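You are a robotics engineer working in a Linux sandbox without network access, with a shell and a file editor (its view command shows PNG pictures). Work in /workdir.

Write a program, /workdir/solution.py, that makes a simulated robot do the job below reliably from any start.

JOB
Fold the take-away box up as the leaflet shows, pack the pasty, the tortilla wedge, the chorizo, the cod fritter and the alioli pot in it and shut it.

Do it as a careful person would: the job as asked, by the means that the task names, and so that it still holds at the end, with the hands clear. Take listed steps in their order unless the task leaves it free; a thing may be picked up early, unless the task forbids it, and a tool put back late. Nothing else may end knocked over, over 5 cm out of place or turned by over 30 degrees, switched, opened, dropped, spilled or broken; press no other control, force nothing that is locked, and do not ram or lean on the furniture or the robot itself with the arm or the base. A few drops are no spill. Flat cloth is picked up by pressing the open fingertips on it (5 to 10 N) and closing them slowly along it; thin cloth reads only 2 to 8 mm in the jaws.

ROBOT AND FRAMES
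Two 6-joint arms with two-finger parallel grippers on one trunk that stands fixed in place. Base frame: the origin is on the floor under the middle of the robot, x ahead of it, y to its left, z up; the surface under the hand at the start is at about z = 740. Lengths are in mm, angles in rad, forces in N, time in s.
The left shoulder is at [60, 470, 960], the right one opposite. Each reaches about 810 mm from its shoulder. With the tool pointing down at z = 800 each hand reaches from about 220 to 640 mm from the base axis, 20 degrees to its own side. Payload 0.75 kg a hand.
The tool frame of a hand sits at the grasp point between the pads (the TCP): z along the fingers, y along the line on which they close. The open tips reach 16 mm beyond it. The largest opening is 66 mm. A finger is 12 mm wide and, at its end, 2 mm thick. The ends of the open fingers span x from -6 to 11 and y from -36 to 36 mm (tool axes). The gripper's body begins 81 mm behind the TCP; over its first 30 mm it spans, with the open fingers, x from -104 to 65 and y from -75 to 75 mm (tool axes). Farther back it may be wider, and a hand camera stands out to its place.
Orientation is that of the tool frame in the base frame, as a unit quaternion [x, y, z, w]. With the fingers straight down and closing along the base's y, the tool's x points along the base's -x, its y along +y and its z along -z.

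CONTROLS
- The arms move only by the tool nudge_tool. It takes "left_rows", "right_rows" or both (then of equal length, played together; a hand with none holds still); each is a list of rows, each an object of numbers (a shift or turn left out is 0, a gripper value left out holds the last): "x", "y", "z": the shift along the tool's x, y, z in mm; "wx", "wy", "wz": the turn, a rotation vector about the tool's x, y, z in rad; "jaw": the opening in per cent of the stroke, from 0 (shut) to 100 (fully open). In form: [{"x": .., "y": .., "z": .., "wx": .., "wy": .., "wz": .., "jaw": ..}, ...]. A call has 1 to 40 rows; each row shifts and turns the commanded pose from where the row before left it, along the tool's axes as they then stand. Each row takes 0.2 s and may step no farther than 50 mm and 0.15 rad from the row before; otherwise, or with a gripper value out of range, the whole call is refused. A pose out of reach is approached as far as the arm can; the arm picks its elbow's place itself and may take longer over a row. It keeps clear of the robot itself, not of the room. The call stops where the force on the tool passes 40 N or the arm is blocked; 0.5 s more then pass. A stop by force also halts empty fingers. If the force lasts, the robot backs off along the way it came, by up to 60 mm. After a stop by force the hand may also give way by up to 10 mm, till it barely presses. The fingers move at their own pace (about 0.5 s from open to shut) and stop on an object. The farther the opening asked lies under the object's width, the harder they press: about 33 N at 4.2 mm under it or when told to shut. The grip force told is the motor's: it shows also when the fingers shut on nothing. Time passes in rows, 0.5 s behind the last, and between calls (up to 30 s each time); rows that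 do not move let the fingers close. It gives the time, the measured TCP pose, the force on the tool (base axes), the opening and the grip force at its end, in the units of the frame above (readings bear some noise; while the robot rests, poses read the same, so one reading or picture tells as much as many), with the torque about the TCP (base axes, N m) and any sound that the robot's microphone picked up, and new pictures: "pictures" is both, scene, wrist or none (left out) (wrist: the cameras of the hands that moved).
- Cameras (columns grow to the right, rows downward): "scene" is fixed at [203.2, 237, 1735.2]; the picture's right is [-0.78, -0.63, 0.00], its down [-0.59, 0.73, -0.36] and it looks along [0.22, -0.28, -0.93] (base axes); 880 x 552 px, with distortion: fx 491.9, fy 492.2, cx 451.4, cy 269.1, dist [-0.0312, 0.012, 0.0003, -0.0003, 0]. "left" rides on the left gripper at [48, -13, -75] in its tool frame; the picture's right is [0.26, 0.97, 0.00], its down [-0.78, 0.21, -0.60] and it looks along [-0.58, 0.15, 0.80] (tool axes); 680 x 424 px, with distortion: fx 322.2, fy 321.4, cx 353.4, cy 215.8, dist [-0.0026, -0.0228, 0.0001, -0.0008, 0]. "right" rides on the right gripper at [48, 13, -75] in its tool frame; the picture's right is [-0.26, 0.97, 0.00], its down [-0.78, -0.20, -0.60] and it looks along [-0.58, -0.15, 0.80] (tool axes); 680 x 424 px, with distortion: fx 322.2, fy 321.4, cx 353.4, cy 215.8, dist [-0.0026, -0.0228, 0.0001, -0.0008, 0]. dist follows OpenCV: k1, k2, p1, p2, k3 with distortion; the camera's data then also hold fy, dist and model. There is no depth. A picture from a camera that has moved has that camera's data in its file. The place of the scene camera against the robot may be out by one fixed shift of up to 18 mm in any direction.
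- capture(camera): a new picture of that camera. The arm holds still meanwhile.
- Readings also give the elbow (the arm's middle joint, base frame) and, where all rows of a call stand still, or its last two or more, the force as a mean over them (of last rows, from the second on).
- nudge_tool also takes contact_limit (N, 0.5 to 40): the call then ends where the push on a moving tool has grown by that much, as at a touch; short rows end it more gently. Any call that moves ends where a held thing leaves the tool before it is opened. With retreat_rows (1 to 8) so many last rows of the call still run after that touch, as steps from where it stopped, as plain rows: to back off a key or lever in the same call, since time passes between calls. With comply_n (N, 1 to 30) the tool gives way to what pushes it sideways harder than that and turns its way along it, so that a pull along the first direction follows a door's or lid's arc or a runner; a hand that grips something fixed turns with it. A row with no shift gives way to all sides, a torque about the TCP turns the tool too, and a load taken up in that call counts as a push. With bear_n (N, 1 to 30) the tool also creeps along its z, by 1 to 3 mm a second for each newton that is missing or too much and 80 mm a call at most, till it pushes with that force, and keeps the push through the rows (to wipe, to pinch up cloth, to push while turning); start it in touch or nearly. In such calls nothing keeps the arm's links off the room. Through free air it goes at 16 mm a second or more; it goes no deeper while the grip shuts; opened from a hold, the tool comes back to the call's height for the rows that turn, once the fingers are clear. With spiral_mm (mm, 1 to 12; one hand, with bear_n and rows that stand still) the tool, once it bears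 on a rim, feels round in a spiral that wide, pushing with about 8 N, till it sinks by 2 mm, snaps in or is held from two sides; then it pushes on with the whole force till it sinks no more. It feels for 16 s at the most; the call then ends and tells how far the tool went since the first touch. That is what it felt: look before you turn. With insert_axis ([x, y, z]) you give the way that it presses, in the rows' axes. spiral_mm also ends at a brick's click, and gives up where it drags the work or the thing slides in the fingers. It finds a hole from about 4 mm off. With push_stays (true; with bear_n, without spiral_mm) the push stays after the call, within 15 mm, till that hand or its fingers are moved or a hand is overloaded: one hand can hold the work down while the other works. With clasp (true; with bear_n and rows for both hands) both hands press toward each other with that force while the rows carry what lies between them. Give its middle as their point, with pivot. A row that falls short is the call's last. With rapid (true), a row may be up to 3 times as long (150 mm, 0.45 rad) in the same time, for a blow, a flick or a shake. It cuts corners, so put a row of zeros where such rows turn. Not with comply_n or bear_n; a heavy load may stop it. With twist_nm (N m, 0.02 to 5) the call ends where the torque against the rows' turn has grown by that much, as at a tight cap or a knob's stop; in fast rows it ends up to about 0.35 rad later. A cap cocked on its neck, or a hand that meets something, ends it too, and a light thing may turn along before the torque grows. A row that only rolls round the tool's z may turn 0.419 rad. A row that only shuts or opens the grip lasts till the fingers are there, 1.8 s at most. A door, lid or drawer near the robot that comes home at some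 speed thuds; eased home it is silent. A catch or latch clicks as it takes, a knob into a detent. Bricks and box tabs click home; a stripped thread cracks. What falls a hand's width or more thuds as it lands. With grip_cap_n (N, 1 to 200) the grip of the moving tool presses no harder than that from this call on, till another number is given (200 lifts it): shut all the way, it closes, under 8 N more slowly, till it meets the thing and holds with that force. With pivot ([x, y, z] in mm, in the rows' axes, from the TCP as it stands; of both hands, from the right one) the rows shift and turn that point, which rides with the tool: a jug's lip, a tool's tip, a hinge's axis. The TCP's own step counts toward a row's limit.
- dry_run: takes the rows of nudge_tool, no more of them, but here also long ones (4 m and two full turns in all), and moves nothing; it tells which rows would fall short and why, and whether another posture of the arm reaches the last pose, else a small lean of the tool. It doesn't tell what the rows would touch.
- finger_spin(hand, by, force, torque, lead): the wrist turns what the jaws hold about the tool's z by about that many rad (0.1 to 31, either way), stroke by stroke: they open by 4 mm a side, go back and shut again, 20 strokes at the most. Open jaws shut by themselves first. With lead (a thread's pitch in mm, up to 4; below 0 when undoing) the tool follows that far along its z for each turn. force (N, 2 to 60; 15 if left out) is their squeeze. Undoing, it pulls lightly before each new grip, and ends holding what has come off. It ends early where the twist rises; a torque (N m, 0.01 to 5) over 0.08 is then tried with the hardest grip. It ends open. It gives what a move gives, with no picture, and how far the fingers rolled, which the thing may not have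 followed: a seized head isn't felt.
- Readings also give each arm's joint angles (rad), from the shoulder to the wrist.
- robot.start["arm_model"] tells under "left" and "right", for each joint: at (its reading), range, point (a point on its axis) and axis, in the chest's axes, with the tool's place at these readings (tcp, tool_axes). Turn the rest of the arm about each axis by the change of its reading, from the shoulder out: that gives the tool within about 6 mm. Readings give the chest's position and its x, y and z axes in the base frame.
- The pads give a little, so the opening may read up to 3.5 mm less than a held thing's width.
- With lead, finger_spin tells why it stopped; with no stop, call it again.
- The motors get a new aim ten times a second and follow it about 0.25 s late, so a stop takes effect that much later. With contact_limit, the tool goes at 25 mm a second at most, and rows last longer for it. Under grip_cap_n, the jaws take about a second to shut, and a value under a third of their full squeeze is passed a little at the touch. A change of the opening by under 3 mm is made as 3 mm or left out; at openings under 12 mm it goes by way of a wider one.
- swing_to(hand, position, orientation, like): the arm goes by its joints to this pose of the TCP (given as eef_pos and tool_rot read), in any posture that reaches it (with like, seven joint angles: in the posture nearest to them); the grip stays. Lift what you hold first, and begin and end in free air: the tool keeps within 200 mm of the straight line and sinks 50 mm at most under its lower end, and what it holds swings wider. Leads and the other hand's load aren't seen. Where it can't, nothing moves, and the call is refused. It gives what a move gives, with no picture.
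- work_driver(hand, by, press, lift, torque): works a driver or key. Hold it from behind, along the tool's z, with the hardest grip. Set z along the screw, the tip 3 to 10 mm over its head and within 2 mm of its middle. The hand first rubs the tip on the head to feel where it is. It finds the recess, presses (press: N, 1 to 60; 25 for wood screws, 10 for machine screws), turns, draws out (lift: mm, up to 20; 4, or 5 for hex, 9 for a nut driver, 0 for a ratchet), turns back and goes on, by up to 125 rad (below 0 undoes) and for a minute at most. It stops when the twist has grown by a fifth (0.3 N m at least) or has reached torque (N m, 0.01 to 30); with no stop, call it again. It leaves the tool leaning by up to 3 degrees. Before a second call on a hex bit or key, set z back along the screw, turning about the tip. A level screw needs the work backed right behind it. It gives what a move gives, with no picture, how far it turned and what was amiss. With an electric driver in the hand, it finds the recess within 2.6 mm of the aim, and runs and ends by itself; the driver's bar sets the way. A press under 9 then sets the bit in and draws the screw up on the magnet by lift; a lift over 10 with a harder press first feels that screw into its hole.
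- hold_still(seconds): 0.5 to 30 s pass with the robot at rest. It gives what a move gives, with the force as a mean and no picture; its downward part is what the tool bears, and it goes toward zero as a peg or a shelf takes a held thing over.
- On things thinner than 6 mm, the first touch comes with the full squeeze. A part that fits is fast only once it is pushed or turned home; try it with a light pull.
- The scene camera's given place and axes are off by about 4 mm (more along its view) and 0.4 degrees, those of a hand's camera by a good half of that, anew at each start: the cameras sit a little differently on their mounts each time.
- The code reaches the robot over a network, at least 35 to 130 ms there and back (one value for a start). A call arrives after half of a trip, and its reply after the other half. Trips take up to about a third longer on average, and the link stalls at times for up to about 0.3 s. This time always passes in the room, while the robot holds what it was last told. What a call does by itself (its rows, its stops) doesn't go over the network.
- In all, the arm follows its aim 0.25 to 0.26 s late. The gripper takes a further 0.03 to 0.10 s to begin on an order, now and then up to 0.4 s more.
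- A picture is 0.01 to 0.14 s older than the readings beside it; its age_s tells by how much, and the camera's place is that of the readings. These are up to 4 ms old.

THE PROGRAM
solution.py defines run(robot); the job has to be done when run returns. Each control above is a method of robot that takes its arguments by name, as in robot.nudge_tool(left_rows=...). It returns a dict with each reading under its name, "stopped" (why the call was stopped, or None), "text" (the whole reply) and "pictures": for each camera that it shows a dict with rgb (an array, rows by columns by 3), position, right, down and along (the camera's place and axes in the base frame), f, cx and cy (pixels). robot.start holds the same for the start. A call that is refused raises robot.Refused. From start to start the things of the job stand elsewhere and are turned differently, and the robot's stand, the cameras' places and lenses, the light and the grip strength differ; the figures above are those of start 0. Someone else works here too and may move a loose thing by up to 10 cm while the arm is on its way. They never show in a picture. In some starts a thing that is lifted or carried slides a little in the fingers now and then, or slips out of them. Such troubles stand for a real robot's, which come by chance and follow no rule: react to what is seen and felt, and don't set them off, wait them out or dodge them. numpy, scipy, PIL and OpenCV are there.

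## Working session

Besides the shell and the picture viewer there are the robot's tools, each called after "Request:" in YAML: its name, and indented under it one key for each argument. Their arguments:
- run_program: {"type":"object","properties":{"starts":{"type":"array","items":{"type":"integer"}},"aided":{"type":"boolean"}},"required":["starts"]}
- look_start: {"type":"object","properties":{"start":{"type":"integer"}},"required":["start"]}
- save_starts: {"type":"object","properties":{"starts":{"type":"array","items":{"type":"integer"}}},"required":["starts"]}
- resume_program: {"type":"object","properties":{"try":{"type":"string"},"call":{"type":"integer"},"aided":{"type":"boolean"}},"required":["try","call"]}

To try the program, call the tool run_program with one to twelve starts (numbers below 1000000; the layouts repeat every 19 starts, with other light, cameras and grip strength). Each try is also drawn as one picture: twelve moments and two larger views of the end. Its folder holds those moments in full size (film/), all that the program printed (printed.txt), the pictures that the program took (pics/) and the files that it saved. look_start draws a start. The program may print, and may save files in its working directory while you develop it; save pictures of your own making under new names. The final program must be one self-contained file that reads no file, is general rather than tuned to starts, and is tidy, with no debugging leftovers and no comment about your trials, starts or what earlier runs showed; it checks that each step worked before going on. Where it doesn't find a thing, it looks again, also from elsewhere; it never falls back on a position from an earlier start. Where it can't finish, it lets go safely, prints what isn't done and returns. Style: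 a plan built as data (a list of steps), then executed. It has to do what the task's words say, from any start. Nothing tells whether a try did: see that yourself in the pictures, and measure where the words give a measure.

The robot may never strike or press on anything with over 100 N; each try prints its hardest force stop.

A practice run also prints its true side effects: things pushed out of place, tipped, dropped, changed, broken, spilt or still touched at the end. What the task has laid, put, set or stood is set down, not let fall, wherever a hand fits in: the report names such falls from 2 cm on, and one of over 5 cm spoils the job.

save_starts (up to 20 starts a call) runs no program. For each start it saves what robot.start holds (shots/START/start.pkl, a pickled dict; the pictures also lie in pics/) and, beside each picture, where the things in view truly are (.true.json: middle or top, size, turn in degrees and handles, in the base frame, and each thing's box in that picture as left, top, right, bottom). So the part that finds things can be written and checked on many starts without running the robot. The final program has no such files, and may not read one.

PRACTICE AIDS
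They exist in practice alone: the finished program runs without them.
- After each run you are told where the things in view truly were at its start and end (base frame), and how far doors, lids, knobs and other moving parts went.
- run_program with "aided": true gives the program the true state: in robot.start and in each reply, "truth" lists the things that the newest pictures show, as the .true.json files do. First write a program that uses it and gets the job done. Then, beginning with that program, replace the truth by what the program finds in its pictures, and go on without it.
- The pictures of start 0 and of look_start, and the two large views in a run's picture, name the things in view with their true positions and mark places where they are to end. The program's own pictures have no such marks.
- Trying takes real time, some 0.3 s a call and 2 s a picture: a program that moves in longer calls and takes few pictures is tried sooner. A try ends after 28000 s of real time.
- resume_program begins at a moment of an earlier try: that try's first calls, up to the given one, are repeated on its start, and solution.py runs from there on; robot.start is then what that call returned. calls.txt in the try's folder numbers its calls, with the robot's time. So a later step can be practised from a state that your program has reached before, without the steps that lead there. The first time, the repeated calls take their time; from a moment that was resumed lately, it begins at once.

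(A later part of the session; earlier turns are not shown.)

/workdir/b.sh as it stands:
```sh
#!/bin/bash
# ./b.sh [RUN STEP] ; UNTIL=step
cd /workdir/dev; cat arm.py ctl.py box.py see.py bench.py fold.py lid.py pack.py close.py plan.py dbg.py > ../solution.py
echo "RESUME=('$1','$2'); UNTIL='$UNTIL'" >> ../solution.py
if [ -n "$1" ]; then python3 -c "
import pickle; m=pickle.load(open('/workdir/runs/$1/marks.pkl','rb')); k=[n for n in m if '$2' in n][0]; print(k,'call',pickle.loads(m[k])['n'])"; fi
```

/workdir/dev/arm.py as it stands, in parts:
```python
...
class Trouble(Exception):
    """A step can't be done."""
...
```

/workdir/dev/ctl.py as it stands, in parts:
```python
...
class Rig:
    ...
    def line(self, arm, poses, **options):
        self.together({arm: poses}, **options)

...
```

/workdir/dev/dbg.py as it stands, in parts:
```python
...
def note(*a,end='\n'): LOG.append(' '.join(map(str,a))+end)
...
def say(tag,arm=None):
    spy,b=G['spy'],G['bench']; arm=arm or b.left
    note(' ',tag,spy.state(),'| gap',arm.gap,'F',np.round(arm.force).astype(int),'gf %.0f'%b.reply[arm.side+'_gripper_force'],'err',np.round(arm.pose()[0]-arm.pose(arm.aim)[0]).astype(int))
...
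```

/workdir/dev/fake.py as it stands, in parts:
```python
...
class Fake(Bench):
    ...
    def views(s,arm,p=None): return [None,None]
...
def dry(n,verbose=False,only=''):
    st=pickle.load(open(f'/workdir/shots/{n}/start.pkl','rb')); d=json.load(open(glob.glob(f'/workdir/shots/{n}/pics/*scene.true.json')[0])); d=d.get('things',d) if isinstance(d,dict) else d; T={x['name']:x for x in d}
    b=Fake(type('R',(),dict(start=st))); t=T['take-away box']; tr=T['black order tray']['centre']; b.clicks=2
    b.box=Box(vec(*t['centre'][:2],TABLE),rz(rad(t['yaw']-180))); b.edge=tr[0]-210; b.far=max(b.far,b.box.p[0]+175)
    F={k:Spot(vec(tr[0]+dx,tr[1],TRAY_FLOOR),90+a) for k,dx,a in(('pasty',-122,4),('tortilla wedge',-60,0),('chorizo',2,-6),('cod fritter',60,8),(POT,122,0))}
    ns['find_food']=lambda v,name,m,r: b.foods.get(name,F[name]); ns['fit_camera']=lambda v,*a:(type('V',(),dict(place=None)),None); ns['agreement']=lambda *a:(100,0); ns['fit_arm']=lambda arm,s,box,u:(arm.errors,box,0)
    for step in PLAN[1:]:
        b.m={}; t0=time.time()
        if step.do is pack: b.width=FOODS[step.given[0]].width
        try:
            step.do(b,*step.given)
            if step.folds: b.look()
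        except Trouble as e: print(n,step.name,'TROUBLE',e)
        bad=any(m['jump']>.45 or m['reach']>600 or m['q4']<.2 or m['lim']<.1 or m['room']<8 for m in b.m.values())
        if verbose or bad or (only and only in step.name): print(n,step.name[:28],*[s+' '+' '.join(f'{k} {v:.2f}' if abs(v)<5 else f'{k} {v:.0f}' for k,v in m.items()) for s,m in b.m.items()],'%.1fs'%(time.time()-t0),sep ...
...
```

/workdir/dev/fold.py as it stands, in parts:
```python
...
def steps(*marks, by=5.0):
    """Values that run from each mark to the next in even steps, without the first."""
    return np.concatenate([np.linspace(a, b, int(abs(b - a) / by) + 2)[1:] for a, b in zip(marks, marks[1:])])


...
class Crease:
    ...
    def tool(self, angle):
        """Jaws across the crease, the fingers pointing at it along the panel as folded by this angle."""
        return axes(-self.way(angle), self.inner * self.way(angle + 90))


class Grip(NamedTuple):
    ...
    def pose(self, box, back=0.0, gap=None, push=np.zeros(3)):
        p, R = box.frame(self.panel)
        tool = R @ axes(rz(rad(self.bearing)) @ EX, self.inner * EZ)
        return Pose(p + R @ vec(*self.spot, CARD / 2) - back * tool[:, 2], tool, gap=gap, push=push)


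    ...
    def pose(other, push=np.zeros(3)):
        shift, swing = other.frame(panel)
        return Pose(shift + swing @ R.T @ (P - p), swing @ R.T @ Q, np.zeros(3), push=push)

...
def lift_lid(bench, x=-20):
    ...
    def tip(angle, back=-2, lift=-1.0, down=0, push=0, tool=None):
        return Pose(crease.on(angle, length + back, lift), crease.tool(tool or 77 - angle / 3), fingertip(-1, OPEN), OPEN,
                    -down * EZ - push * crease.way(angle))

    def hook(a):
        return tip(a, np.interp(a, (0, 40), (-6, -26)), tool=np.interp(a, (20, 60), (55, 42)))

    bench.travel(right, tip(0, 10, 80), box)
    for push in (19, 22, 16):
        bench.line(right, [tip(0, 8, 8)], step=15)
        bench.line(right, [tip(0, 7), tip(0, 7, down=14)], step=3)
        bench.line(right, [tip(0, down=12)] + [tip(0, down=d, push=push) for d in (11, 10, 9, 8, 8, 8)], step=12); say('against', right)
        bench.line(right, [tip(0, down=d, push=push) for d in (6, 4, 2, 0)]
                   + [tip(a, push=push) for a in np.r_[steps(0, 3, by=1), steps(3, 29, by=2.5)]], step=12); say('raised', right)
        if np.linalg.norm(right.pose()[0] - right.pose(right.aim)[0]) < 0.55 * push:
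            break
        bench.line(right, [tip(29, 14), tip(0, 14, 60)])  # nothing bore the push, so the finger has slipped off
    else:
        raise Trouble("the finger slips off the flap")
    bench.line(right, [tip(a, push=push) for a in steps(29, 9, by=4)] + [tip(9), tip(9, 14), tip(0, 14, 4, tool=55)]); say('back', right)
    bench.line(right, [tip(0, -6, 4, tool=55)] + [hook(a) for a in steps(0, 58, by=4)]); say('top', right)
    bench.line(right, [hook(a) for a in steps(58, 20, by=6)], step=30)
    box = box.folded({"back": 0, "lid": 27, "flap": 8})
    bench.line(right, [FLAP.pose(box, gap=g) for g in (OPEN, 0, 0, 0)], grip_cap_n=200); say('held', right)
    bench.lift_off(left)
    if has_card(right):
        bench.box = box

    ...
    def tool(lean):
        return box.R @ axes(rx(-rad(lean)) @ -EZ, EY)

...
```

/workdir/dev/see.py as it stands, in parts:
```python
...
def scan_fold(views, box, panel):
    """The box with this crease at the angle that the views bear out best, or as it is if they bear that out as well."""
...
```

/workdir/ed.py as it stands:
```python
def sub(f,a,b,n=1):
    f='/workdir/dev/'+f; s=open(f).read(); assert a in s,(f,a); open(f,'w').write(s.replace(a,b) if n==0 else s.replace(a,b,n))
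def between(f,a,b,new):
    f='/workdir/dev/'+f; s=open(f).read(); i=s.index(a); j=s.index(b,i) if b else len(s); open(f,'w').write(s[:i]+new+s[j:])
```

```bash
cd /workdir && python3 - <<'E'
from ed import *
sub('fold.py','crease.tool(tool or 77 - angle / 3)','crease.tool(tool or 82 - angle / 2)')
between('fold.py','    for push in (19, 22, 16):','    else:\n        raise Trouble("the finger slips','''    for push in (19, 22):
        bench.line(right, [tip(0, 8, 8)], step=15)
        bench.line(right, [tip(0, 6.5), tip(0, 6.5, down=14)], step=3)
        bench.line(right, [tip(0, down=d, push=p) for d, p in ((11, 0), (11, 7), (11, 8), (16, 13), (17, push), (17, push))], step=12); say('against', right)
        bench.line(right, [tip(0, down=d, push=push) for d in (12, 8, 4, 0)]
                   + [tip(a, push=push) for a in np.r_[steps(0, 3, by=1), steps(3, 29, by=2.5)]], step=12); say('raised', right); note('   seen', scan_fold(bench.views(right, "both"), box, "lid").folds.get("lid", 0))
        borne = np.linalg.norm(right.pose()[0] - right.pose(right.aim)[0]) < 0.55 * push
        if borne or scan_fold(bench.views(right, "both"), box, "lid").folds.get("lid", 0) > 18:
            break
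        bench.line(right, [tip(29, 14), tip(0, 14, 60)])
''')
E
./b.sh && cd dev && python3 fake.py 2 7 15 | cut -c1-200 | grep -v wing
```

```text
Traceback (most recent call last):
  File "/workdir/dev/fake.py", line 38, in <module>
    for n in sys.argv[1:]: dry(int(n),len(sys.argv)==2)
                           ~~~^^^^^^^^^^^^^^^^^^^^^^^^^
  File "/workdir/dev/fake.py", line 32, in dry
    step.do(b,*step.given)
    ~~~~~~~^^^^^^^^^^^^^^^
  File "<string>", line 1061, in hold_flap
  File "<string>", line 1037, in lift_lid
  File "<string>", line 775, in scan_fold
  File "<string>", line 773, in cost
  File "<string>", line 773, in <genexpr>
  File "<string>", line 763, in mismatch
  File "<string>", line 587, in silhouette
AttributeError: 'NoneType' object has no attribute 'kind'
```

```bash
cd /workdir/dev && sed -i "s/ns\['fit_camera'\]=/ns['scan_fold']=lambda v,b,p:b; ns['fit_camera']=/" fake.py && python3 fake.py 2 7 15 | cut -c1-200 | grep -v wing
```

```text
2 | take hold of the flap | l jump 0.07 reach 517 q4 0.63 lim 0.23 room 37 rows 171 | r jump 0.63 reach 511 q4 0.21 lim 0.41 room 31 rows 113 | 0.2s
7 | take hold of the flap | l jump 0.07 reach 529 q4 0.59 lim 0.27 room 37 rows 172 | r jump 0.79 reach 502 q4 0.16 lim 0.43 room 25 rows 112 | 0.2s
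15 | take hold of the flap | l jump 0.07 reach 555 q4 0.62 lim 0.22 room 37 rows 178 | r jump 0.48 reach 518 q4 0.31 lim 0.38 room 64 rows 114 | 0.2s
```

Request:
run_program:
  starts: [4,6,8,9,10,13,14,15,17,18]
  aided: true

```text
start 4: the program ran to its end; ended at 1190 s after 398 calls; force stops 0; side effects: none; picture: runs/084_start4/film.png
truly, at the start (base frame, mm): take-away box middle [473.0, 336.0, 741.0], turned 178.0 degrees; pasty middle [328.0, -205.0, 754.0], turned -86.0 degrees; take-away box inside top [473.0, 334.0, 743.0], turned 178.0 degrees; tortilla wedge middle [390.0, -205.0, 757.0], turned -90.0 degrees; chorizo middle [452.0, -205.0, 756.0], turned -96.0 degrees; cod fritter middle [510.0, -205.0, 758.0], turned -82.0 degrees; alioli pot middle [572.0, -205.0, 759.0], turned -90.0 degrees; take-away box right back ear middle [347.0, 216.0, 741.0], turned to 0.0 degrees (shut 90.0, open 0.0); take-away box right lid wing middle [351.0, 91.0, 741.0], turned to 0.0 degrees (shut 90.0, open 0.0); black order tray middle [450.0, -205.0, 746.0], turned -90.0 degrees; take-away box lid flap middle [457.0, -26.0, 741.0], turned to 0.0 degrees (shut 90.0, open 0.0); take-away box back wall middle [467.0, 210.0, 741.0], turned to -0.0 degrees (shut 90.0, open 0.0); take-away box lid middle [462.0, 90.0, 741.0], turned to 0.0 degrees (shut 90.0, open 0.0); take-away box right side middle [352.0, 341.0, 741.0], turned to 0.0 degrees (shut 90.0, open 0.0); take-away box left lid wing middle [573.0, 82.0, 741.0], turned to 0.0 degrees (shut 90.0, open 0.0); take-away box left back ear middle [588.0, 205.0, 741.0], turned to 0.0 degrees (shut 90.0, open 0.0)
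truly, at the end (base frame, mm): take-away box middle [374.0, 17.0, 741.0], turned -2.0 degrees; take-away box inside top [374.0, 19.0, 743.0], turned -2.0 degrees; take-away box back wall middle [378.0, 120.0, 766.0], turned to 87.6 degrees (shut 90.0, open 0.0); take-away box lid middle [374.0, 24.0, 786.0], turned to 94.4 degrees (shut 90.0, open 0.0); take-away box left lid wing middle [282.0, 25.0, 767.0], turned to 90.5 degrees (shut 90.0, open 0.0); take-away box left side middle [277.0, 21.0, 766.0], turned to 89.5 degrees (shut 90.0, open 0.0); black order tray middle [450.0, -205.0, 746.0], turned -90.0 degrees; take-away box right lid wing middle [466.0, 18.0, 767.0], turned to 89.9 degrees (shut 90.0, open 0.0); take-away box right side middle [470.0, 13.0, 766.0], turned to 89.5 degrees (shut 90.0, open 0.0); take-away box wall top middle [370.0, -81.0, 790.0], turned to 81.5 degrees (shut 90.0, open 0.0); take-away box inner wall middle [370.0, -78.0, 767.0], turned to 97.5 degrees (shut 90.0, open 0.0); take-away box lid flap middle [370.0, -73.0, 763.0], turned to 85.4 degrees (shut 90.0, open 0.0); take-away box front wall middle [370.0, -85.0, 766.0], turned to 89.5 degrees (shut 90.0, open 0.0); mince ball middle [585.0, -789.0, 893.0], turned -90.0 degrees
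truly, parts that move: take-away box right back ear turns from 90 (shut) to 0 (open) degrees: 0 at the start, -7 to 147.2 on the way, 89.4 at the end; take-away box right lid wing turns from 90 (shut) to 0 (open) degrees: 0 at the start, 0 to 158.8 on the way, 89.9 at the end; take-away box lid flap turns from 90 (shut) to 0 (open) degrees: 0 at the start, -10.6 to 135.4 on the way, 85.4 at the end; take-away box back wall turns from 90 (shut) to 0 (open) degrees: -0 at the start, -0.1 to 88.8 on the way, 87.6 at the end; take-away box lid turns from 90 (shut) to 0 (open) degrees: 0 at the start, 0 to 94.4 on the way, 94.4 at the end; take-away box right side turns from 90 (shut) to 0 (open) degrees: 0 at the start, 0 to 139.2 on the way, 89.5 at the end; take-away box left lid wing turns from 90 (shut) to 0 (open) degrees: 0 at the start, -0.1 to 159.8 on the way, 90.5 at the end; take-away box left back ear turns from 90 (shut) to 0 (open) degrees: 0 at the start, -1 to 145.6 on the way, 89.4 at the end
ALL DONE
real 1723 s

start 6: the program ran to its end; ended at 1232 s after 437 calls; force stops 1, the hardest at 40 N; side effects: none; picture: runs/084_start6/film.png
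truly, at the start (base frame, mm): take-away box middle [506.0, 285.0, 741.0], turned 178.0 degrees; pasty middle [378.0, -255.0, 754.0], turned -86.0 degrees; take-away box inside top [506.0, 284.0, 743.0], turned 178.0 degrees; tortilla wedge middle [440.0, -255.0, 757.0], turned -90.0 degrees; chorizo middle [502.0, -255.0, 756.0], turned -96.0 degrees; cod fritter middle [560.0, -255.0, 758.0], turned -82.0 degrees; alioli pot middle [622.0, -255.0, 759.0], turned -90.0 degrees; black order tray middle [500.0, -255.0, 746.0], turned -90.0 degrees; take-away box right lid wing middle [387.0, 40.0, 741.0], turned to 0.0 degrees (shut 90.0, open 0.0); take-away box lid flap middle [494.0, -77.0, 741.0], turned to 0.0 degrees (shut 90.0, open 0.0); take-away box right back ear middle [381.0, 164.0, 741.0], turned to 0.0 degrees (shut 90.0, open 0.0); take-away box lid middle [497.0, 39.0, 741.0], turned to 0.0 degrees (shut 90.0, open 0.0); take-away box back wall middle [502.0, 160.0, 741.0], turned to -0.0 degrees (shut 90.0, open 0.0); take-away box right side middle [385.0, 289.0, 741.0], turned to 0.0 degrees (shut 90.0, open 0.0); take-away box left lid wing middle [608.0, 32.0, 741.0], turned to 0.0 degrees (shut 90.0, open 0.0)
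truly, at the end (base frame, mm): take-away box middle [377.0, 10.0, 741.0], turned -3.0 degrees; take-away box inside top [377.0, 11.0, 743.0], turned -3.0 degrees; take-away box back wall middle [383.0, 112.0, 766.0], turned to 87.4 degrees (shut 90.0, open 0.0); take-away box lid middle [378.0, 17.0, 789.0], turned to 92.9 degrees (shut 90.0, open 0.0); take-away box left lid wing middle [286.0, 19.0, 770.0], turned to 91.5 degrees (shut 90.0, open 0.0); take-away box left side middle [281.0, 15.0, 766.0], turned to 89.5 degrees (shut 90.0, open 0.0); black order tray middle [496.0, -254.0, 746.0], turned -90.0 degrees; take-away box right lid wing middle [469.0, 9.0, 770.0], turned to 91.3 degrees (shut 90.0, open 0.0); take-away box right side middle [474.0, 4.0, 766.0], turned to 89.5 degrees (shut 90.0, open 0.0); take-away box wall top middle [372.0, -89.0, 790.0], turned to 81.3 degrees (shut 90.0, open 0.0); take-away box lid flap middle [372.0, -80.0, 769.0], turned to 86.7 degrees (shut 90.0, open 0.0); take-away box inner wall middle [372.0, -85.0, 767.0], turned to 97.8 degrees (shut 90.0, open 0.0); take-away box front wall middle [372.0, -92.0, 766.0], turned to 89.5 degrees (shut 90.0, open 0.0); burger press plunger middle [660.0, -670.0, 1042.0], slid to -0.0 (shut 0.0, open 85.0)
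truly, parts that move: take-away box right lid wing turns from 90 (shut) to 0 (open) degrees: 0 at the start, 0 to 159.2 on the way, 91.3 at the end; take-away box lid flap turns from 90 (shut) to 0 (open) degrees: 0 at the start, -8.7 to 134.6 on the way, 86.7 at the end; take-away box right back ear turns from 90 (shut) to 0 (open) degrees: 0 at the start, -6.9 to 155.1 on the way, 89.4 at the end; take-away box lid turns from 90 (shut) to 0 (open) degrees: 0 at the start, 0 to 93 on the way, 92.9 at the end; take-away box back wall turns from 90 (shut) to 0 (open) degrees: -0 at the start, -0.6 to 90.5 on the way, 87.4 at the end; take-away box right side turns from 90 (shut) to 0 (open) degrees: 0 at the start, 0 to 139.2 on the way, 89.5 at the end; take-away box left lid wing turns from 90 (shut) to 0 (open) degrees: 0 at the start, 0 to 159.6 on the way, 91.5 at the end; take-away box front wall turns from 90 (shut) to 0 (open) degrees: -0 at the start, -0 to 91.1 on the way, 89.5 at the end
take hold of the flap | stopped in row 8 (left hand): the force on the tool passed its;
ALL DONE
real 1774 s

start 8: the program ran to its end; ended at 1153 s after 402 calls; force stops 0; side effects: none; picture: runs/084_start8/film.png
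truly, at the start (base frame, mm): take-away box middle [466.0, 279.0, 741.0], turned -174.0 degrees; pasty middle [278.0, -255.0, 754.0], turned -86.0 degrees; take-away box inside top [466.0, 277.0, 743.0], turned -174.0 degrees; tortilla wedge middle [340.0, -255.0, 757.0], turned -90.0 degrees; chorizo middle [402.0, -255.0, 756.0], turned -96.0 degrees; cod fritter middle [460.0, -255.0, 758.0], turned -82.0 degrees; alioli pot middle [522.0, -255.0, 759.0], turned -90.0 degrees; take-away box right back ear middle [359.0, 142.0, 741.0], turned to 0.0 degrees (shut 90.0, open 0.0); take-away box right lid wing middle [381.0, 19.0, 741.0], turned to 0.0 degrees (shut 90.0, open 0.0); take-away box right side middle [346.0, 267.0, 741.0], turned to 0.0 degrees (shut 90.0, open 0.0); take-away box back wall middle [479.0, 154.0, 741.0], turned to -0.0 degrees (shut 90.0, open 0.0); black order tray middle [400.0, -255.0, 746.0], turned -90.0 degrees; take-away box lid middle [491.0, 34.0, 741.0], turned to 0.0 degrees (shut 90.0, open 0.0); take-away box right front ear middle [333.0, 393.0, 741.0], turned to -0.0 degrees (shut 90.0, open 0.0); take-away box lid flap middle [503.0, -81.0, 741.0], turned to 0.0 degrees (shut 90.0, open 0.0); take-away box left back ear middle [599.0, 167.0, 741.0], turned to 0.0 degrees (shut 90.0, open 0.0)
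truly, at the end (base frame, mm): take-away box middle [386.0, 20.0, 741.0], turned -1.0 degrees; take-away box inside top [386.0, 22.0, 743.0], turned -1.0 degrees; take-away box back wall middle [388.0, 123.0, 766.0], turned to 88.0 degrees (shut 90.0, open 0.0); take-away box lid middle [386.0, 27.0, 786.0], turned to 93.9 degrees (shut 90.0, open 0.0); black order tray middle [400.0, -255.0, 746.0], turned -90.0 degrees; take-away box left lid wing middle [295.0, 26.0, 767.0], turned to 94.3 degrees (shut 90.0, open 0.0); take-away box left side middle [289.0, 22.0, 766.0], turned to 89.5 degrees (shut 90.0, open 0.0); burger press plunger middle [560.0, -670.0, 1042.0], slid to -0.0 (shut 0.0, open 85.0); take-away box right lid wing middle [477.0, 22.0, 767.0], turned to 93.2 degrees (shut 90.0, open 0.0); take-away box right side middle [483.0, 18.0, 766.0], turned to 89.5 degrees (shut 90.0, open 0.0); take-away box wall top middle [384.0, -78.0, 790.0], turned to 82.2 degrees (shut 90.0, open 0.0); take-away box inner wall middle [384.0, -74.0, 767.0], turned to 96.9 degrees (shut 90.0, open 0.0); take-away box lid flap middle [384.0, -70.0, 763.0], turned to 85.9 degrees (shut 90.0, open 0.0); take-away box front wall middle [384.0, -81.0, 766.0], turned to 89.5 degrees (shut 90.0, open 0.0)
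truly, parts that move: take-away box right back ear turns from 90 (shut) to 0 (open) degrees: 0 at the start, -8.5 to 148.8 on the way, 89.4 at the end; take-away box right lid wing turns from 90 (shut) to 0 (open) degrees: 0 at the start, 0 to 158.4 on the way, 93.2 at the end; take-away box right side turns from 90 (shut) to 0 (open) degrees: 0 at the start, 0 to 140 on the way, 89.5 at the end; take-away box back wall turns from 90 (shut) to 0 (open) degrees: -0 at the start, -1 to 90.5 on the way, 88 at the end; take-away box lid turns from 90 (shut) to 0 (open) degrees: 0 at the start, 0 to 94 on the way, 93.9 at the end; take-away box right front ear turns from 90 (shut) to 0 (open) degrees: -0 at the start, -8.2 to 154.6 on the way, 89.6 at the end; take-away box lid flap turns from 90 (shut) to 0 (open) degrees: 0 at the start, -10 to 136.4 on the way, 85.9 at the end; take-away box left back ear turns from 90 (shut) to 0 (open) degrees: 0 at the start, -1 to 144.4 on the way, 89.4 at the end
ALL DONE
real 1679 s

start 9: the program ran to its end; ended at 619 s after 217 calls; force stops 0; side effects: none; picture: runs/084_start9/film.png
truly, at the start (base frame, mm): take-away box middle [500.0, 295.0, 741.0], turned 180.0 degrees; pasty middle [378.0, -205.0, 754.0], turned -86.0 degrees; take-away box inside top [500.0, 293.0, 743.0], turned 180.0 degrees; tortilla wedge middle [440.0, -205.0, 757.0], turned -90.0 degrees; chorizo middle [502.0, -205.0, 756.0], turned -96.0 degrees; cod fritter middle [560.0, -205.0, 758.0], turned -82.0 degrees; alioli pot middle [622.0, -205.0, 759.0], turned -90.0 degrees; black order tray middle [500.0, -205.0, 746.0], turned -90.0 degrees; take-away box right back ear middle [380.0, 169.0, 741.0], turned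 to 0.0 degrees (shut 90.0, open 0.0); take-away box right lid wing middle [389.0, 45.0, 741.0], turned to 0.0 degrees (shut 90.0, open 0.0); take-away box lid flap middle [500.0, -68.0, 741.0], turned to 0.0 degrees (shut 90.0, open 0.0); take-away box lid middle [500.0, 48.0, 741.0], turned to 0.0 degrees (shut 90.0, open 0.0); take-away box back wall middle [500.0, 169.0, 741.0], turned to -0.0 degrees (shut 90.0, open 0.0); take-away box right side middle [379.0, 295.0, 741.0], turned to 0.0 degrees (shut 90.0, open 0.0); take-away box left lid wing middle [611.0, 45.0, 741.0], turned to 0.0 degrees (shut 90.0, open 0.0); take-away box left back ear middle [620.0, 169.0, 741.0], turned to 0.0 degrees (shut 90.0, open 0.0)
truly, at the end (base frame, mm): take-away box middle [399.0, 316.0, 742.0], turned 180.0 degrees; pasty middle [378.0, -205.0, 754.0], turned -86.0 degrees; take-away box inside top [399.0, 314.0, 744.0], turned 180.0 degrees; tortilla wedge middle [440.0, -205.0, 757.0], turned -90.0 degrees; chorizo middle [502.0, -205.0, 756.0], turned -96.0 degrees; cod fritter middle [560.0, -205.0, 758.0], turned -82.0 degrees; alioli pot middle [622.0, -205.0, 759.0], turned -90.0 degrees; take-away box inner wall middle [400.0, 469.0, 781.0], turned to 1.4 degrees (shut 90.0, open 0.0); take-away box wall top middle [400.0, 465.0, 754.0], turned to 69.3 degrees (shut 90.0, open 0.0); take-away box right front ear middle [325.0, 416.0, 772.0], turned to 88.0 degrees (shut 90.0, open 0.0); take-away box front wall middle [399.0, 441.0, 746.0], turned to 11.3 degrees (shut 90.0, open 0.0); take-away box left front ear middle [474.0, 417.0, 772.0], turned to 84.2 degrees (shut 90.0, open 0.0); take-away box lid flap middle [398.0, -37.0, 802.0], turned to 0.8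 degrees (shut 90.0, open 0.0); take-away box lid middle [398.0, 74.0, 769.0], turned to 18.8 degrees (shut 90.0, open 0.0); take-away box right side middle [297.0, 316.0, 766.0], turned to 75.7 degrees (shut 90.0, open 0.0); take-away box left lid wing middle [509.0, 70.0, 770.0], turned to 0.0 degrees (shut 90.0, open 0.0)
truly, parts that move: take-away box right back ear turns from 90 (shut) to 0 (open) degrees: 0 at the start, -6.7 to 150.1 on the way, 85.5 at the end; take-away box right lid wing turns from 90 (shut) to 0 (open) degrees: 0 at the start, 0 to 0 on the way, 0 at the end; take-away box lid flap turns from 90 (shut) to 0 (open) degrees: 0 at the start, 0 to 10.2 on the way, 0.8 at the end; take-away box lid turns from 90 (shut) to 0 (open) degrees: 0 at the start, 0 to 57.2 on the way, 18.8 at the end; take-away box back wall turns from 90 (shut) to 0 (open) degrees: -0 at the start, -0.8 to 5.1 on the way, 4.8 at the end; take-away box right side turns from 90 (shut) to 0 (open) degrees: 0 at the start, 0 to 138.9 on the way, 75.7 at the end; take-away box left lid wing turns from 90 (shut) to 0 (open) degrees: 0 at the start, 0 to 0 on the way, 0 at the end; take-away box left back ear turns from 90 (shut) to 0 (open) degrees: 0 at the start, -7.8 to 143.3 on the way, 81.5 at the end
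crease the front wall | the front stands at 9 degrees; the left hand has no hold on the liner; the left hand has no hold on the liner; the left hand has no hold on the liner;
GAVE UP
real 926 s

start 10: the program ran to its end; ended at 1361 s after 519 calls; force stops 2, the hardest at 45 N; side effects: none; picture: runs/084_start10/film.png
truly, at the start (base frame, mm): take-away box middle [499.0, 334.0, 741.0], turned 171.0 degrees; pasty middle [328.0, -205.0, 754.0], turned -86.0 degrees; take-away box inside top [499.0, 332.0, 743.0], turned 171.0 degrees; tortilla wedge middle [390.0, -205.0, 757.0], turned -90.0 degrees; chorizo middle [452.0, -205.0, 756.0], turned -96.0 degrees; cod fritter middle [510.0, -205.0, 758.0], turned -82.0 degrees; alioli pot middle [572.0, -205.0, 759.0], turned -90.0 degrees; take-away box right lid wing middle [350.0, 105.0, 741.0], turned to 0.0 degrees (shut 90.0, open 0.0); black order tray middle [450.0, -205.0, 746.0], turned -90.0 degrees; take-away box lid middle [460.0, 91.0, 741.0], turned to 0.0 degrees (shut 90.0, open 0.0); take-away box lid flap middle [441.0, -24.0, 741.0], turned to 0.0 degrees (shut 90.0, open 0.0); take-away box right back ear middle [360.0, 230.0, 741.0], turned to 0.0 degrees (shut 90.0, open 0.0); take-away box back wall middle [479.0, 210.0, 741.0], turned to -0.0 degrees (shut 90.0, open 0.0); take-away box left lid wing middle [569.0, 70.0, 741.0], turned to 0.0 degrees (shut 90.0, open 0.0); burger press plunger middle [610.0, -620.0, 1042.0], slid to -0.0 (shut 0.0, open 85.0); take-away box right side middle [380.0, 353.0, 741.0], turned to 0.0 degrees (shut 90.0, open 0.0)
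truly, at the end (base frame, mm): take-away box middle [408.0, -24.0, 741.0], turned -6.0 degrees; pasty middle [359.0, -59.0, 753.0], turned -96.0 degrees; take-away box inside top [409.0, -23.0, 743.0], turned -6.0 degrees; tortilla wedge middle [446.0, -63.0, 756.0], turned -95.0 degrees; chorizo middle [409.0, -14.0, 755.0], turned -97.0 degrees; cod fritter middle [454.0, 5.0, 757.0], turned -111.0 degrees; alioli pot middle [372.0, 18.0, 758.0], turned -32.0 degrees; take-away box lid flap middle [406.0, -45.0, 892.0], turned to 76.5 degrees (shut 90.0, open 0.0); take-away box lid middle [415.0, 42.0, 838.0], turned to 97.4 degrees (shut 90.0, open 0.0); take-away box wall top middle [398.0, -122.0, 790.0], turned to 83.2 degrees (shut 90.0, open 0.0); take-away box right lid wing middle [502.0, 18.0, 826.0], turned to 101.9 degrees (shut 90.0, open 0.0); take-away box front wall middle [398.0, -126.0, 766.0], turned to 89.5 degrees (shut 90.0, open 0.0); take-away box inner wall middle [399.0, -119.0, 767.0], turned to 95.9 degrees (shut 90.0, open 0.0); take-away box left lid wing middle [326.0, 37.0, 826.0], turned to 102.4 degrees (shut 90.0, open 0.0); black order tray middle [449.0, -228.0, 746.0], turned -91.0 degrees; take-away box right back ear middle [504.0, 38.0, 766.0], turned to 162.6 degrees (shut 90.0, open 0.0)
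truly, parts that move: take-away box right lid wing turns from 90 (shut) to 0 (open) degrees: 0 at the start, 0 to 159.7 on the way, 101.9 at the end; take-away box lid turns from 90 (shut) to 0 (open) degrees: 0 at the start, 0 to 127.1 on the way, 97.4 at the end; take-away box lid flap turns from 90 (shut) to 0 (open) degrees: 0 at the start, -10.6 to 134.9 on the way, 76.5 at the end; take-away box right back ear turns from 90 (shut) to 0 (open) degrees: 0 at the start, -6.9 to 172 on the way, 162.6 at the end; take-away box back wall turns from 90 (shut) to 0 (open) degrees: -0 at the start, -0.4 to 65.9 on the way, 59.7 at the end; take-away box left lid wing turns from 90 (shut) to 0 (open) degrees: 0 at the start, 0 to 160.5 on the way, 102.4 at the end; burger press plunger slides from 0 (shut) to 85 (open) mm: -0 at the start, -0 to -0 on the way, -0 at the end; take-away box right side turns from 90 (shut) to 0 (open) degrees: 0 at the start, 0 to 139.2 on the way, 88.6 at the end
shut the box | the back stands at 36 degrees; stopped in row 4 (right hand): the force on the tool passed it; the lid stands at 83 degrees; stopped in row 3 (left hand): the force on the tool passed its;
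GAVE UP
real 2039 s

start 13: the program ran to its end; ended at 1486 s after 567 calls; force stops 0; side effects: none; picture: runs/084_start13/film.png
truly, at the start (base frame, mm): take-away box middle [492.0, 364.0, 741.0], turned -175.0 degrees; pasty middle [328.0, -155.0, 754.0], turned -86.0 degrees; take-away box inside top [492.0, 362.0, 743.0], turned -175.0 degrees; tortilla wedge middle [390.0, -155.0, 757.0], turned -90.0 degrees; chorizo middle [452.0, -155.0, 756.0], turned -96.0 degrees; cod fritter middle [510.0, -155.0, 758.0], turned -82.0 degrees; alioli pot middle [572.0, -155.0, 759.0], turned -90.0 degrees; take-away box right lid wing middle [402.0, 106.0, 741.0], turned to 0.0 degrees (shut 90.0, open 0.0); take-away box right back ear middle [382.0, 229.0, 741.0], turned to 0.0 degrees (shut 90.0, open 0.0); take-away box lid middle [512.0, 118.0, 741.0], turned to 0.0 degrees (shut 90.0, open 0.0); take-away box back wall middle [502.0, 238.0, 741.0], turned to -0.0 degrees (shut 90.0, open 0.0); black order tray middle [450.0, -155.0, 746.0], turned -90.0 degrees; take-away box right side middle [371.0, 354.0, 741.0], turned to 0.0 degrees (shut 90.0, open 0.0); take-away box lid flap middle [522.0, 3.0, 741.0], turned to 0.0 degrees (shut 90.0, open 0.0); take-away box left lid wing middle [623.0, 124.0, 741.0], turned to 0.0 degrees (shut 90.0, open 0.0); take-away box left back ear middle [622.0, 249.0, 741.0], turned to 0.0 degrees (shut 90.0, open 0.0)
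truly, at the end (base frame, mm): take-away box middle [383.0, -28.0, 741.0], turned 1.0 degrees; pasty middle [339.0, -66.0, 753.0], turned -89.0 degrees; tortilla wedge middle [423.0, -62.0, 756.0], turned -83.0 degrees; take-away box lid flap middle [381.0, 35.0, 952.0], turned to 77.8 degrees (shut 90.0, open 0.0); take-away box lid middle [380.0, 83.0, 862.0], turned to 71.2 degrees (shut 90.0, open 0.0); take-away box left lid wing middle [290.0, 62.0, 860.0], turned to 95.6 degrees (shut 90.0, open 0.0); take-away box right lid wing middle [471.0, 66.0, 860.0], turned to 93.6 degrees (shut 90.0, open 0.0); burger press plunger middle [610.0, -570.0, 1042.0], slid to -0.0 (shut 0.0, open 85.0); take-away box back wall middle [380.0, 93.0, 756.0], turned to 36.1 degrees (shut 90.0, open 0.0); take-away box left back ear middle [310.0, 62.0, 766.0], turned to 103.5 degrees (shut 90.0, open 0.0); take-away box left side middle [286.0, -31.0, 766.0], turned to 88.6 degrees (shut 90.0, open 0.0); take-away box right side middle [480.0, -26.0, 766.0], turned to 88.6 degrees (shut 90.0, open 0.0); take-away box wall top middle [385.0, -127.0, 790.0], turned to 81.1 degrees (shut 90.0, open 0.0); take-away box inner wall middle [385.0, -123.0, 767.0], turned to 98.0 degrees (shut 90.0, open 0.0); black order tray middle [457.0, -196.0, 746.0], turned -89.0 degrees; take-away box front wall middle [385.0, -130.0, 766.0], turned to 89.5 degrees (shut 90.0, open 0.0)
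truly, parts that move: take-away box right lid wing turns from 90 (shut) to 0 (open) degrees: 0 at the start, 0 to 157.7 on the way, 93.6 at the end; take-away box right back ear turns from 90 (shut) to 0 (open) degrees: 0 at the start, -7.3 to 172 on the way, 103.5 at the end; take-away box lid turns from 90 (shut) to 0 (open) degrees: 0 at the start, 0 to 111.1 on the way, 71.2 at the end; take-away box back wall turns from 90 (shut) to 0 (open) degrees: -0 at the start, -0.5 to 65.7 on the way, 36.1 at the end; take-away box right side turns from 90 (shut) to 0 (open) degrees: 0 at the start, 0 to 139.4 on the way, 88.6 at the end; take-away box lid flap turns from 90 (shut) to 0 (open) degrees: 0 at the start, -11.3 to 136.7 on the way, 77.8 at the end; take-away box left lid wing turns from 90 (shut) to 0 (open) degrees: 0 at the start, -0.2 to 161.2 on the way, 95.6 at the end; take-away box left back ear turns from 90 (shut) to 0 (open) degrees: 0 at the start, -0.9 to 172 on the way, 103.5 at the end
pack the cod fritter | the cod fritter is not in the hand;
shut the box | the back stands at 36 degrees; the back stands at 36 degrees; the back stands at 36 degrees; the back stands at 37 degrees;
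GAVE UP
real 2266 s

start 14: the program ran to its end; ended at 1144 s after 405 calls; force stops 0; side effects: none; picture: runs/084_start14/film.png
truly, at the start (base frame, mm): take-away box middle [438.0, 315.0, 741.0], turned 177.0 degrees; pasty middle [278.0, -205.0, 754.0], turned -86.0 degrees; take-away box inside top [438.0, 313.0, 743.0], turned 177.0 degrees; tortilla wedge middle [340.0, -205.0, 757.0], turned -90.0 degrees; chorizo middle [402.0, -205.0, 756.0], turned -96.0 degrees; cod fritter middle [460.0, -205.0, 758.0], turned -82.0 degrees; alioli pot middle [522.0, -205.0, 759.0], turned -90.0 degrees; black order tray middle [400.0, -205.0, 746.0], turned -90.0 degrees; take-away box right lid wing middle [313.0, 72.0, 741.0], turned to 0.0 degrees (shut 90.0, open 0.0); take-away box right back ear middle [311.0, 196.0, 741.0], turned to 0.0 degrees (shut 90.0, open 0.0); take-away box lid flap middle [418.0, -47.0, 741.0], turned to 0.0 degrees (shut 90.0, open 0.0); take-away box lid middle [424.0, 69.0, 741.0], turned to 0.0 degrees (shut 90.0, open 0.0); take-away box back wall middle [431.0, 189.0, 741.0], turned to -0.0 degrees (shut 90.0, open 0.0); take-away box right side middle [317.0, 321.0, 741.0], turned to 0.0 degrees (shut 90.0, open 0.0); take-away box left lid wing middle [535.0, 59.0, 741.0], turned to 0.0 degrees (shut 90.0, open 0.0); take-away box left back ear middle [551.0, 183.0, 741.0], turned to 0.0 degrees (shut 90.0, open 0.0)
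truly, at the end (base frame, mm): take-away box inside top [363.0, 13.0, 743.0], turned -3.0 degrees; take-away box back wall middle [368.0, 113.0, 766.0], turned to 89.3 degrees (shut 90.0, open 0.0); take-away box lid middle [363.0, 17.0, 786.0], turned to 92.7 degrees (shut 90.0, open 0.0); burger press plunger middle [560.0, -620.0, 1042.0], slid to -0.0 (shut 0.0, open 85.0); take-away box left lid wing middle [273.0, 19.0, 767.0], turned to 95.7 degrees (shut 90.0, open 0.0); take-away box left side middle [266.0, 16.0, 766.0], turned to 89.4 degrees (shut 90.0, open 0.0); take-away box right lid wing middle [455.0, 10.0, 767.0], turned to 91.2 degrees (shut 90.0, open 0.0); black order tray middle [403.0, -205.0, 746.0], turned -90.0 degrees; take-away box right side middle [460.0, 7.0, 766.0], turned to 89.4 degrees (shut 90.0, open 0.0); take-away box wall top middle [358.0, -87.0, 790.0], turned to 84.4 degrees (shut 90.0, open 0.0); take-away box inner wall middle [358.0, -83.0, 767.0], turned to 94.7 degrees (shut 90.0, open 0.0); take-away box lid flap middle [358.0, -79.0, 763.0], turned to 87.4 degrees (shut 90.0, open 0.0); take-away box front wall middle [358.0, -90.0, 766.0], turned to 89.4 degrees (shut 90.0, open 0.0); mince ball middle [535.0, -789.0, 893.0], turned -90.0 degrees; box leaflet middle [708.0, 146.0, 873.0], turned -100.0 degrees; side plate middle [555.0, -815.0, 874.0], turned -90.0 degrees
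truly, parts that move: take-away box right lid wing turns from 90 (shut) to 0 (open) degrees: 0 at the start, 0 to 158.6 on the way, 91.2 at the end; take-away box right back ear turns from 90 (shut) to 0 (open) degrees: 0 at the start, -8.6 to 145.7 on the way, 89.5 at the end; take-away box lid flap turns from 90 (shut) to 0 (open) degrees: 0 at the start, -9.5 to 136.4 on the way, 87.4 at the end; take-away box lid turns from 90 (shut) to 0 (open) degrees: 0 at the start, 0 to 92.7 on the way, 92.7 at the end; take-away box back wall turns from 90 (shut) to 0 (open) degrees: -0 at the start, -0.7 to 90.5 on the way, 89.3 at the end; take-away box right side turns from 90 (shut) to 0 (open) degrees: 0 at the start, 0 to 140 on the way, 89.4 at the end; take-away box left lid wing turns from 90 (shut) to 0 (open) degrees: 0 at the start, 0 to 161.9 on the way, 95.7 at the end; take-away box left back ear turns from 90 (shut) to 0 (open) degrees: 0 at the start, -0.9 to 146.2 on the way, 89.5 at the end
ALL DONE
real 1710 s

start 15: the program ran to its end; ended at 1322 s after 508 calls; force stops 0; side effects: none; picture: runs/084_start15/film.png
truly, at the start (base frame, mm): take-away box middle [536.0, 232.0, 741.0], turned 171.0 degrees; pasty middle [378.0, -305.0, 754.0], turned -86.0 degrees; take-away box inside top [536.0, 230.0, 743.0], turned 171.0 degrees; tortilla wedge middle [440.0, -305.0, 757.0], turned -90.0 degrees; chorizo middle [502.0, -305.0, 756.0], turned -96.0 degrees; cod fritter middle [560.0, -305.0, 758.0], turned -82.0 degrees; alioli pot middle [622.0, -305.0, 759.0], turned -90.0 degrees; black order tray middle [500.0, -305.0, 746.0], turned -90.0 degrees; take-away box right back ear middle [398.0, 126.0, 741.0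], turned to 0.0 degrees (shut 90.0, open 0.0); take-away box right lid wing middle [389.0, 1.0, 741.0], turned to 0.0 degrees (shut 90.0, open 0.0); take-away box lid flap middle [482.0, -127.0, 741.0], turned to 0.0 degrees (shut 90.0, open 0.0); take-away box lid middle [499.0, -12.0, 741.0], turned to 0.0 degrees (shut 90.0, open 0.0); take-away box back wall middle [517.0, 107.0, 741.0], turned to -0.0 degrees (shut 90.0, open 0.0); take-away box right side middle [417.0, 249.0, 741.0], turned to 0.0 degrees (shut 90.0, open 0.0); take-away box left lid wing middle [608.0, -32.0, 741.0], turned to 0.0 degrees (shut 90.0, open 0.0); take-away box left back ear middle [636.0, 90.0, 741.0], turned to 0.0 degrees (shut 90.0, open 0.0)
truly, at the end (base frame, mm): take-away box middle [374.0, 20.0, 741.0], turned -2.0 degrees; take-away box inside top [374.0, 22.0, 743.0], turned -2.0 degrees; take-away box back wall middle [377.0, 122.0, 766.0], turned to 89.1 degrees (shut 90.0, open 0.0); take-away box lid middle [374.0, 26.0, 787.0], turned to 92.7 degrees (shut 90.0, open 0.0); black order tray middle [500.0, -305.0, 746.0], turned -90.0 degrees; take-away box left lid wing middle [284.0, 26.0, 768.0], turned to 96.5 degrees (shut 90.0, open 0.0); take-away box left side middle [277.0, 23.0, 766.0], turned to 89.4 degrees (shut 90.0, open 0.0); take-away box right lid wing middle [464.0, 20.0, 768.0], turned to 94.0 degrees (shut 90.0, open 0.0); take-away box right side middle [470.0, 17.0, 766.0], turned to 89.4 degrees (shut 90.0, open 0.0); take-away box wall top middle [370.0, -78.0, 790.0], turned to 81.6 degrees (shut 90.0, open 0.0); take-away box lid flap middle [371.0, -71.0, 764.0], turned to 87.4 degrees (shut 90.0, open 0.0); take-away box inner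 wall middle [371.0, -75.0, 767.0], turned to 97.4 degrees (shut 90.0, open 0.0); take-away box front wall middle [370.0, -82.0, 766.0], turned to 89.5 degrees (shut 90.0, open 0.0)
truly, parts that move: take-away box right back ear turns from 90 (shut) to 0 (open) degrees: 0 at the start, -7.7 to 154.6 on the way, 89.9 at the end; take-away box right lid wing turns from 90 (shut) to 0 (open) degrees: 0 at the start, 0 to 159.2 on the way, 94 at the end; take-away box lid flap turns from 90 (shut) to 0 (open) degrees: 0 at the start, -8.7 to 136.1 on the way, 87.4 at the end; take-away box lid turns from 90 (shut) to 0 (open) degrees: 0 at the start, 0 to 92.7 on the way, 92.7 at the end; take-away box back wall turns from 90 (shut) to 0 (open) degrees: -0 at the start, -0.7 to 90.5 on the way, 89.1 at the end; take-away box right side turns from 90 (shut) to 0 (open) degrees: 0 at the start, 0 to 139.6 on the way, 89.4 at the end; take-away box left lid wing turns from 90 (shut) to 0 (open) degrees: 0 at the start, 0 to 163.6 on the way, 96.5 at the end; take-away box left back ear turns from 90 (shut) to 0 (open) degrees: 0 at the start, -1 to 146.5 on the way, 89.5 at the end
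roll the front wall over the ears | the front stands at 51 degrees;
pack the tortilla wedge | the tortilla wedge is no longer there; stopped in row 17 (right hand): the held thing left the tool;; stopped in row 6 (right hand): the held thing left the tool; t;
ALL DONE
real 1899 s

start 17: the program ran to its end; ended at 1178 s after 423 calls; force stops 0; side effects: none; picture: runs/084_start17/film.png
truly, at the start (base frame, mm): take-away box middle [506.0, 209.0, 741.0], turned -179.0 degrees; pasty middle [328.0, -305.0, 754.0], turned -86.0 degrees; take-away box inside top [506.0, 208.0, 743.0], turned -179.0 degrees; tortilla wedge middle [390.0, -305.0, 757.0], turned -90.0 degrees; chorizo middle [452.0, -305.0, 756.0], turned -96.0 degrees; cod fritter middle [510.0, -305.0, 758.0], turned -82.0 degrees; alioli pot middle [572.0, -305.0, 759.0], turned -90.0 degrees; take-away box right back ear middle [387.0, 83.0, 741.0], turned to 0.0 degrees (shut 90.0, open 0.0); take-away box right lid wing middle [399.0, -41.0, 741.0], turned to 0.0 degrees (shut 90.0, open 0.0); take-away box right side middle [386.0, 208.0, 741.0], turned to 0.0 degrees (shut 90.0, open 0.0); take-away box back wall middle [508.0, 84.0, 741.0], turned to -0.0 degrees (shut 90.0, open 0.0); take-away box lid middle [509.0, -37.0, 741.0], turned to 0.0 degrees (shut 90.0, open 0.0); black order tray middle [450.0, -305.0, 746.0], turned -90.0 degrees; take-away box lid flap middle [511.0, -153.0, 741.0], turned to 0.0 degrees (shut 90.0, open 0.0); take-away box right front ear middle [384.0, 335.0, 741.0], turned to -0.0 degrees (shut 90.0, open 0.0); take-away box left back ear middle [628.0, 86.0, 741.0], turned to 0.0 degrees (shut 90.0, open 0.0)
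truly, at the end (base frame, mm): take-away box middle [372.0, 14.0, 741.0], turned -3.0 degrees; take-away box inside top [372.0, 15.0, 743.0], turned -3.0 degrees; black order tray middle [452.0, -305.0, 746.0], turned -90.0 degrees; take-away box back wall middle [377.0, 115.0, 766.0], turned to 89.0 degrees (shut 90.0, open 0.0); take-away box lid middle [372.0, 19.0, 786.0], turned to 93.0 degrees (shut 90.0, open 0.0); take-away box left lid wing middle [280.0, 21.0, 767.0], turned to 90.9 degrees (shut 90.0, open 0.0); take-away box left side middle [275.0, 18.0, 766.0], turned to 89.4 degrees (shut 90.0, open 0.0); take-away box right lid wing middle [464.0, 13.0, 767.0], turned to 90.3 degrees (shut 90.0, open 0.0); take-away box right side middle [469.0, 9.0, 766.0], turned to 89.4 degrees (shut 90.0, open 0.0); take-away box wall top middle [367.0, -85.0, 790.0], turned to 83.7 degrees (shut 90.0, open 0.0); take-away box inner wall middle [368.0, -81.0, 767.0], turned to 95.4 degrees (shut 90.0, open 0.0); take-away box lid flap middle [368.0, -77.0, 763.0], turned to 87.1 degrees (shut 90.0, open 0.0); take-away box front wall middle [367.0, -88.0, 766.0], turned to 89.4 degrees (shut 90.0, open 0.0)
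truly, parts that move: take-away box right back ear turns from 90 (shut) to 0 (open) degrees: 0 at the start, -6.8 to 155.1 on the way, 89.5 at the end; take-away box right lid wing turns from 90 (shut) to 0 (open) degrees: 0 at the start, -0.1 to 157.5 on the way, 90.3 at the end; take-away box right side turns from 90 (shut) to 0 (open) degrees: 0 at the start, 0 to 139.1 on the way, 89.4 at the end; take-away box back wall turns from 90 (shut) to 0 (open) degrees: -0 at the start, -0.1 to 90.5 on the way, 89 at the end; take-away box lid turns from 90 (shut) to 0 (open) degrees: 0 at the start, 0 to 93 on the way, 93 at the end; take-away box lid flap turns from 90 (shut) to 0 (open) degrees: 0 at the start, -9.8 to 135.9 on the way, 87.1 at the end; take-away box right front ear turns from 90 (shut) to 0 (open) degrees: -0 at the start, -6.8 to 154.5 on the way, 89.6 at the end; take-away box left back ear turns from 90 (shut) to 0 (open) degrees: 0 at the start, -0.9 to 147.4 on the way, 89.5 at the end
pack the chorizo | the chorizo is no longer there;
ALL DONE
real 1698 s

start 18: the program ran to its end; ended at 1166 s after 404 calls; force stops 0; side effects: none; picture: runs/084_start18/film.png
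truly, at the start (base frame, mm): take-away box middle [491.0, 247.0, 741.0], turned -178.0 degrees; pasty middle [328.0, -255.0, 754.0], turned -86.0 degrees; take-away box inside top [491.0, 246.0, 743.0], turned -178.0 degrees; tortilla wedge middle [390.0, -255.0, 757.0], turned -90.0 degrees; chorizo middle [452.0, -255.0, 756.0], turned -96.0 degrees; cod fritter middle [510.0, -255.0, 758.0], turned -82.0 degrees; alioli pot middle [572.0, -255.0, 759.0], turned -90.0 degrees; black order tray middle [450.0, -255.0, 746.0], turned -90.0 degrees; take-away box right back ear middle [374.0, 119.0, 741.0], turned to 0.0 degrees (shut 90.0, open 0.0); take-away box lid flap middle [501.0, -115.0, 741.0], turned to 0.0 degrees (shut 90.0, open 0.0); take-away box right lid wing middle [387.0, -5.0, 741.0], turned to 0.0 degrees (shut 90.0, open 0.0); take-away box back wall middle [495.0, 122.0, 741.0], turned to -0.0 degrees (shut 90.0, open 0.0); take-away box right side middle [370.0, 244.0, 741.0], turned to 0.0 degrees (shut 90.0, open 0.0); take-away box lid middle [498.0, 1.0, 741.0], turned to 0.0 degrees (shut 90.0, open 0.0); take-away box left back ear middle [615.0, 126.0, 741.0], turned to 0.0 degrees (shut 90.0, open 0.0); take-away box left lid wing middle [609.0, 1.0, 741.0], turned to 0.0 degrees (shut 90.0, open 0.0)
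truly, at the end (base frame, mm): take-away box middle [371.0, 12.0, 741.0], turned -3.0 degrees; take-away box inside top [371.0, 14.0, 743.0], turned -3.0 degrees; take-away box lid middle [371.0, 19.0, 789.0], turned to 92.6 degrees (shut 90.0, open 0.0); take-away box back wall middle [377.0, 115.0, 766.0], turned to 87.4 degrees (shut 90.0, open 0.0); black order tray middle [448.0, -255.0, 746.0], turned -90.0 degrees; take-away box left lid wing middle [281.0, 21.0, 771.0], turned to 94.7 degrees (shut 90.0, open 0.0); take-away box left side middle [274.0, 18.0, 766.0], turned to 89.4 degrees (shut 90.0, open 0.0); take-away box right lid wing middle [462.0, 11.0, 771.0], turned to 94.1 degrees (shut 90.0, open 0.0); take-away box right side middle [467.0, 6.0, 766.0], turned to 89.4 degrees (shut 90.0, open 0.0); take-away box wall top middle [365.0, -86.0, 790.0], turned to 81.5 degrees (shut 90.0, open 0.0); take-away box lid flap middle [365.0, -78.0, 770.0], turned to 87.0 degrees (shut 90.0, open 0.0); burger press plunger middle [610.0, -670.0, 1042.0], slid to -0.0 (shut 0.0, open 85.0); take-away box inner wall middle [365.0, -82.0, 767.0], turned to 97.6 degrees (shut 90.0, open 0.0); take-away box front wall middle [365.0, -89.0, 766.0], turned to 89.5 degrees (shut 90.0, open 0.0)
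truly, parts that move: take-away box right back ear turns from 90 (shut) to 0 (open) degrees: 0 at the start, -7.1 to 152.1 on the way, 89.4 at the end; take-away box lid flap turns from 90 (shut) to 0 (open) degrees: 0 at the start, -10.1 to 136.3 on the way, 87 at the end; take-away box right lid wing turns from 90 (shut) to 0 (open) degrees: 0 at the start, 0 to 159.3 on the way, 94.1 at the end; take-away box back wall turns from 90 (shut) to 0 (open) degrees: -0 at the start, -0.2 to 90.5 on the way, 87.4 at the end; take-away box right side turns from 90 (shut) to 0 (open) degrees: 0 at the start, 0 to 139.3 on the way, 89.4 at the end; take-away box lid turns from 90 (shut) to 0 (open) degrees: 0 at the start, 0 to 92.6 on the way, 92.6 at the end; take-away box left back ear turns from 90 (shut) to 0 (open) degrees: 0 at the start, -1 to 149.7 on the way, 89.4 at the end; take-away box left lid wing turns from 90 (shut) to 0 (open) degrees: 0 at the start, 0 to 160.4 on the way, 94.7 at the end
ALL DONE
real 1704 s
```

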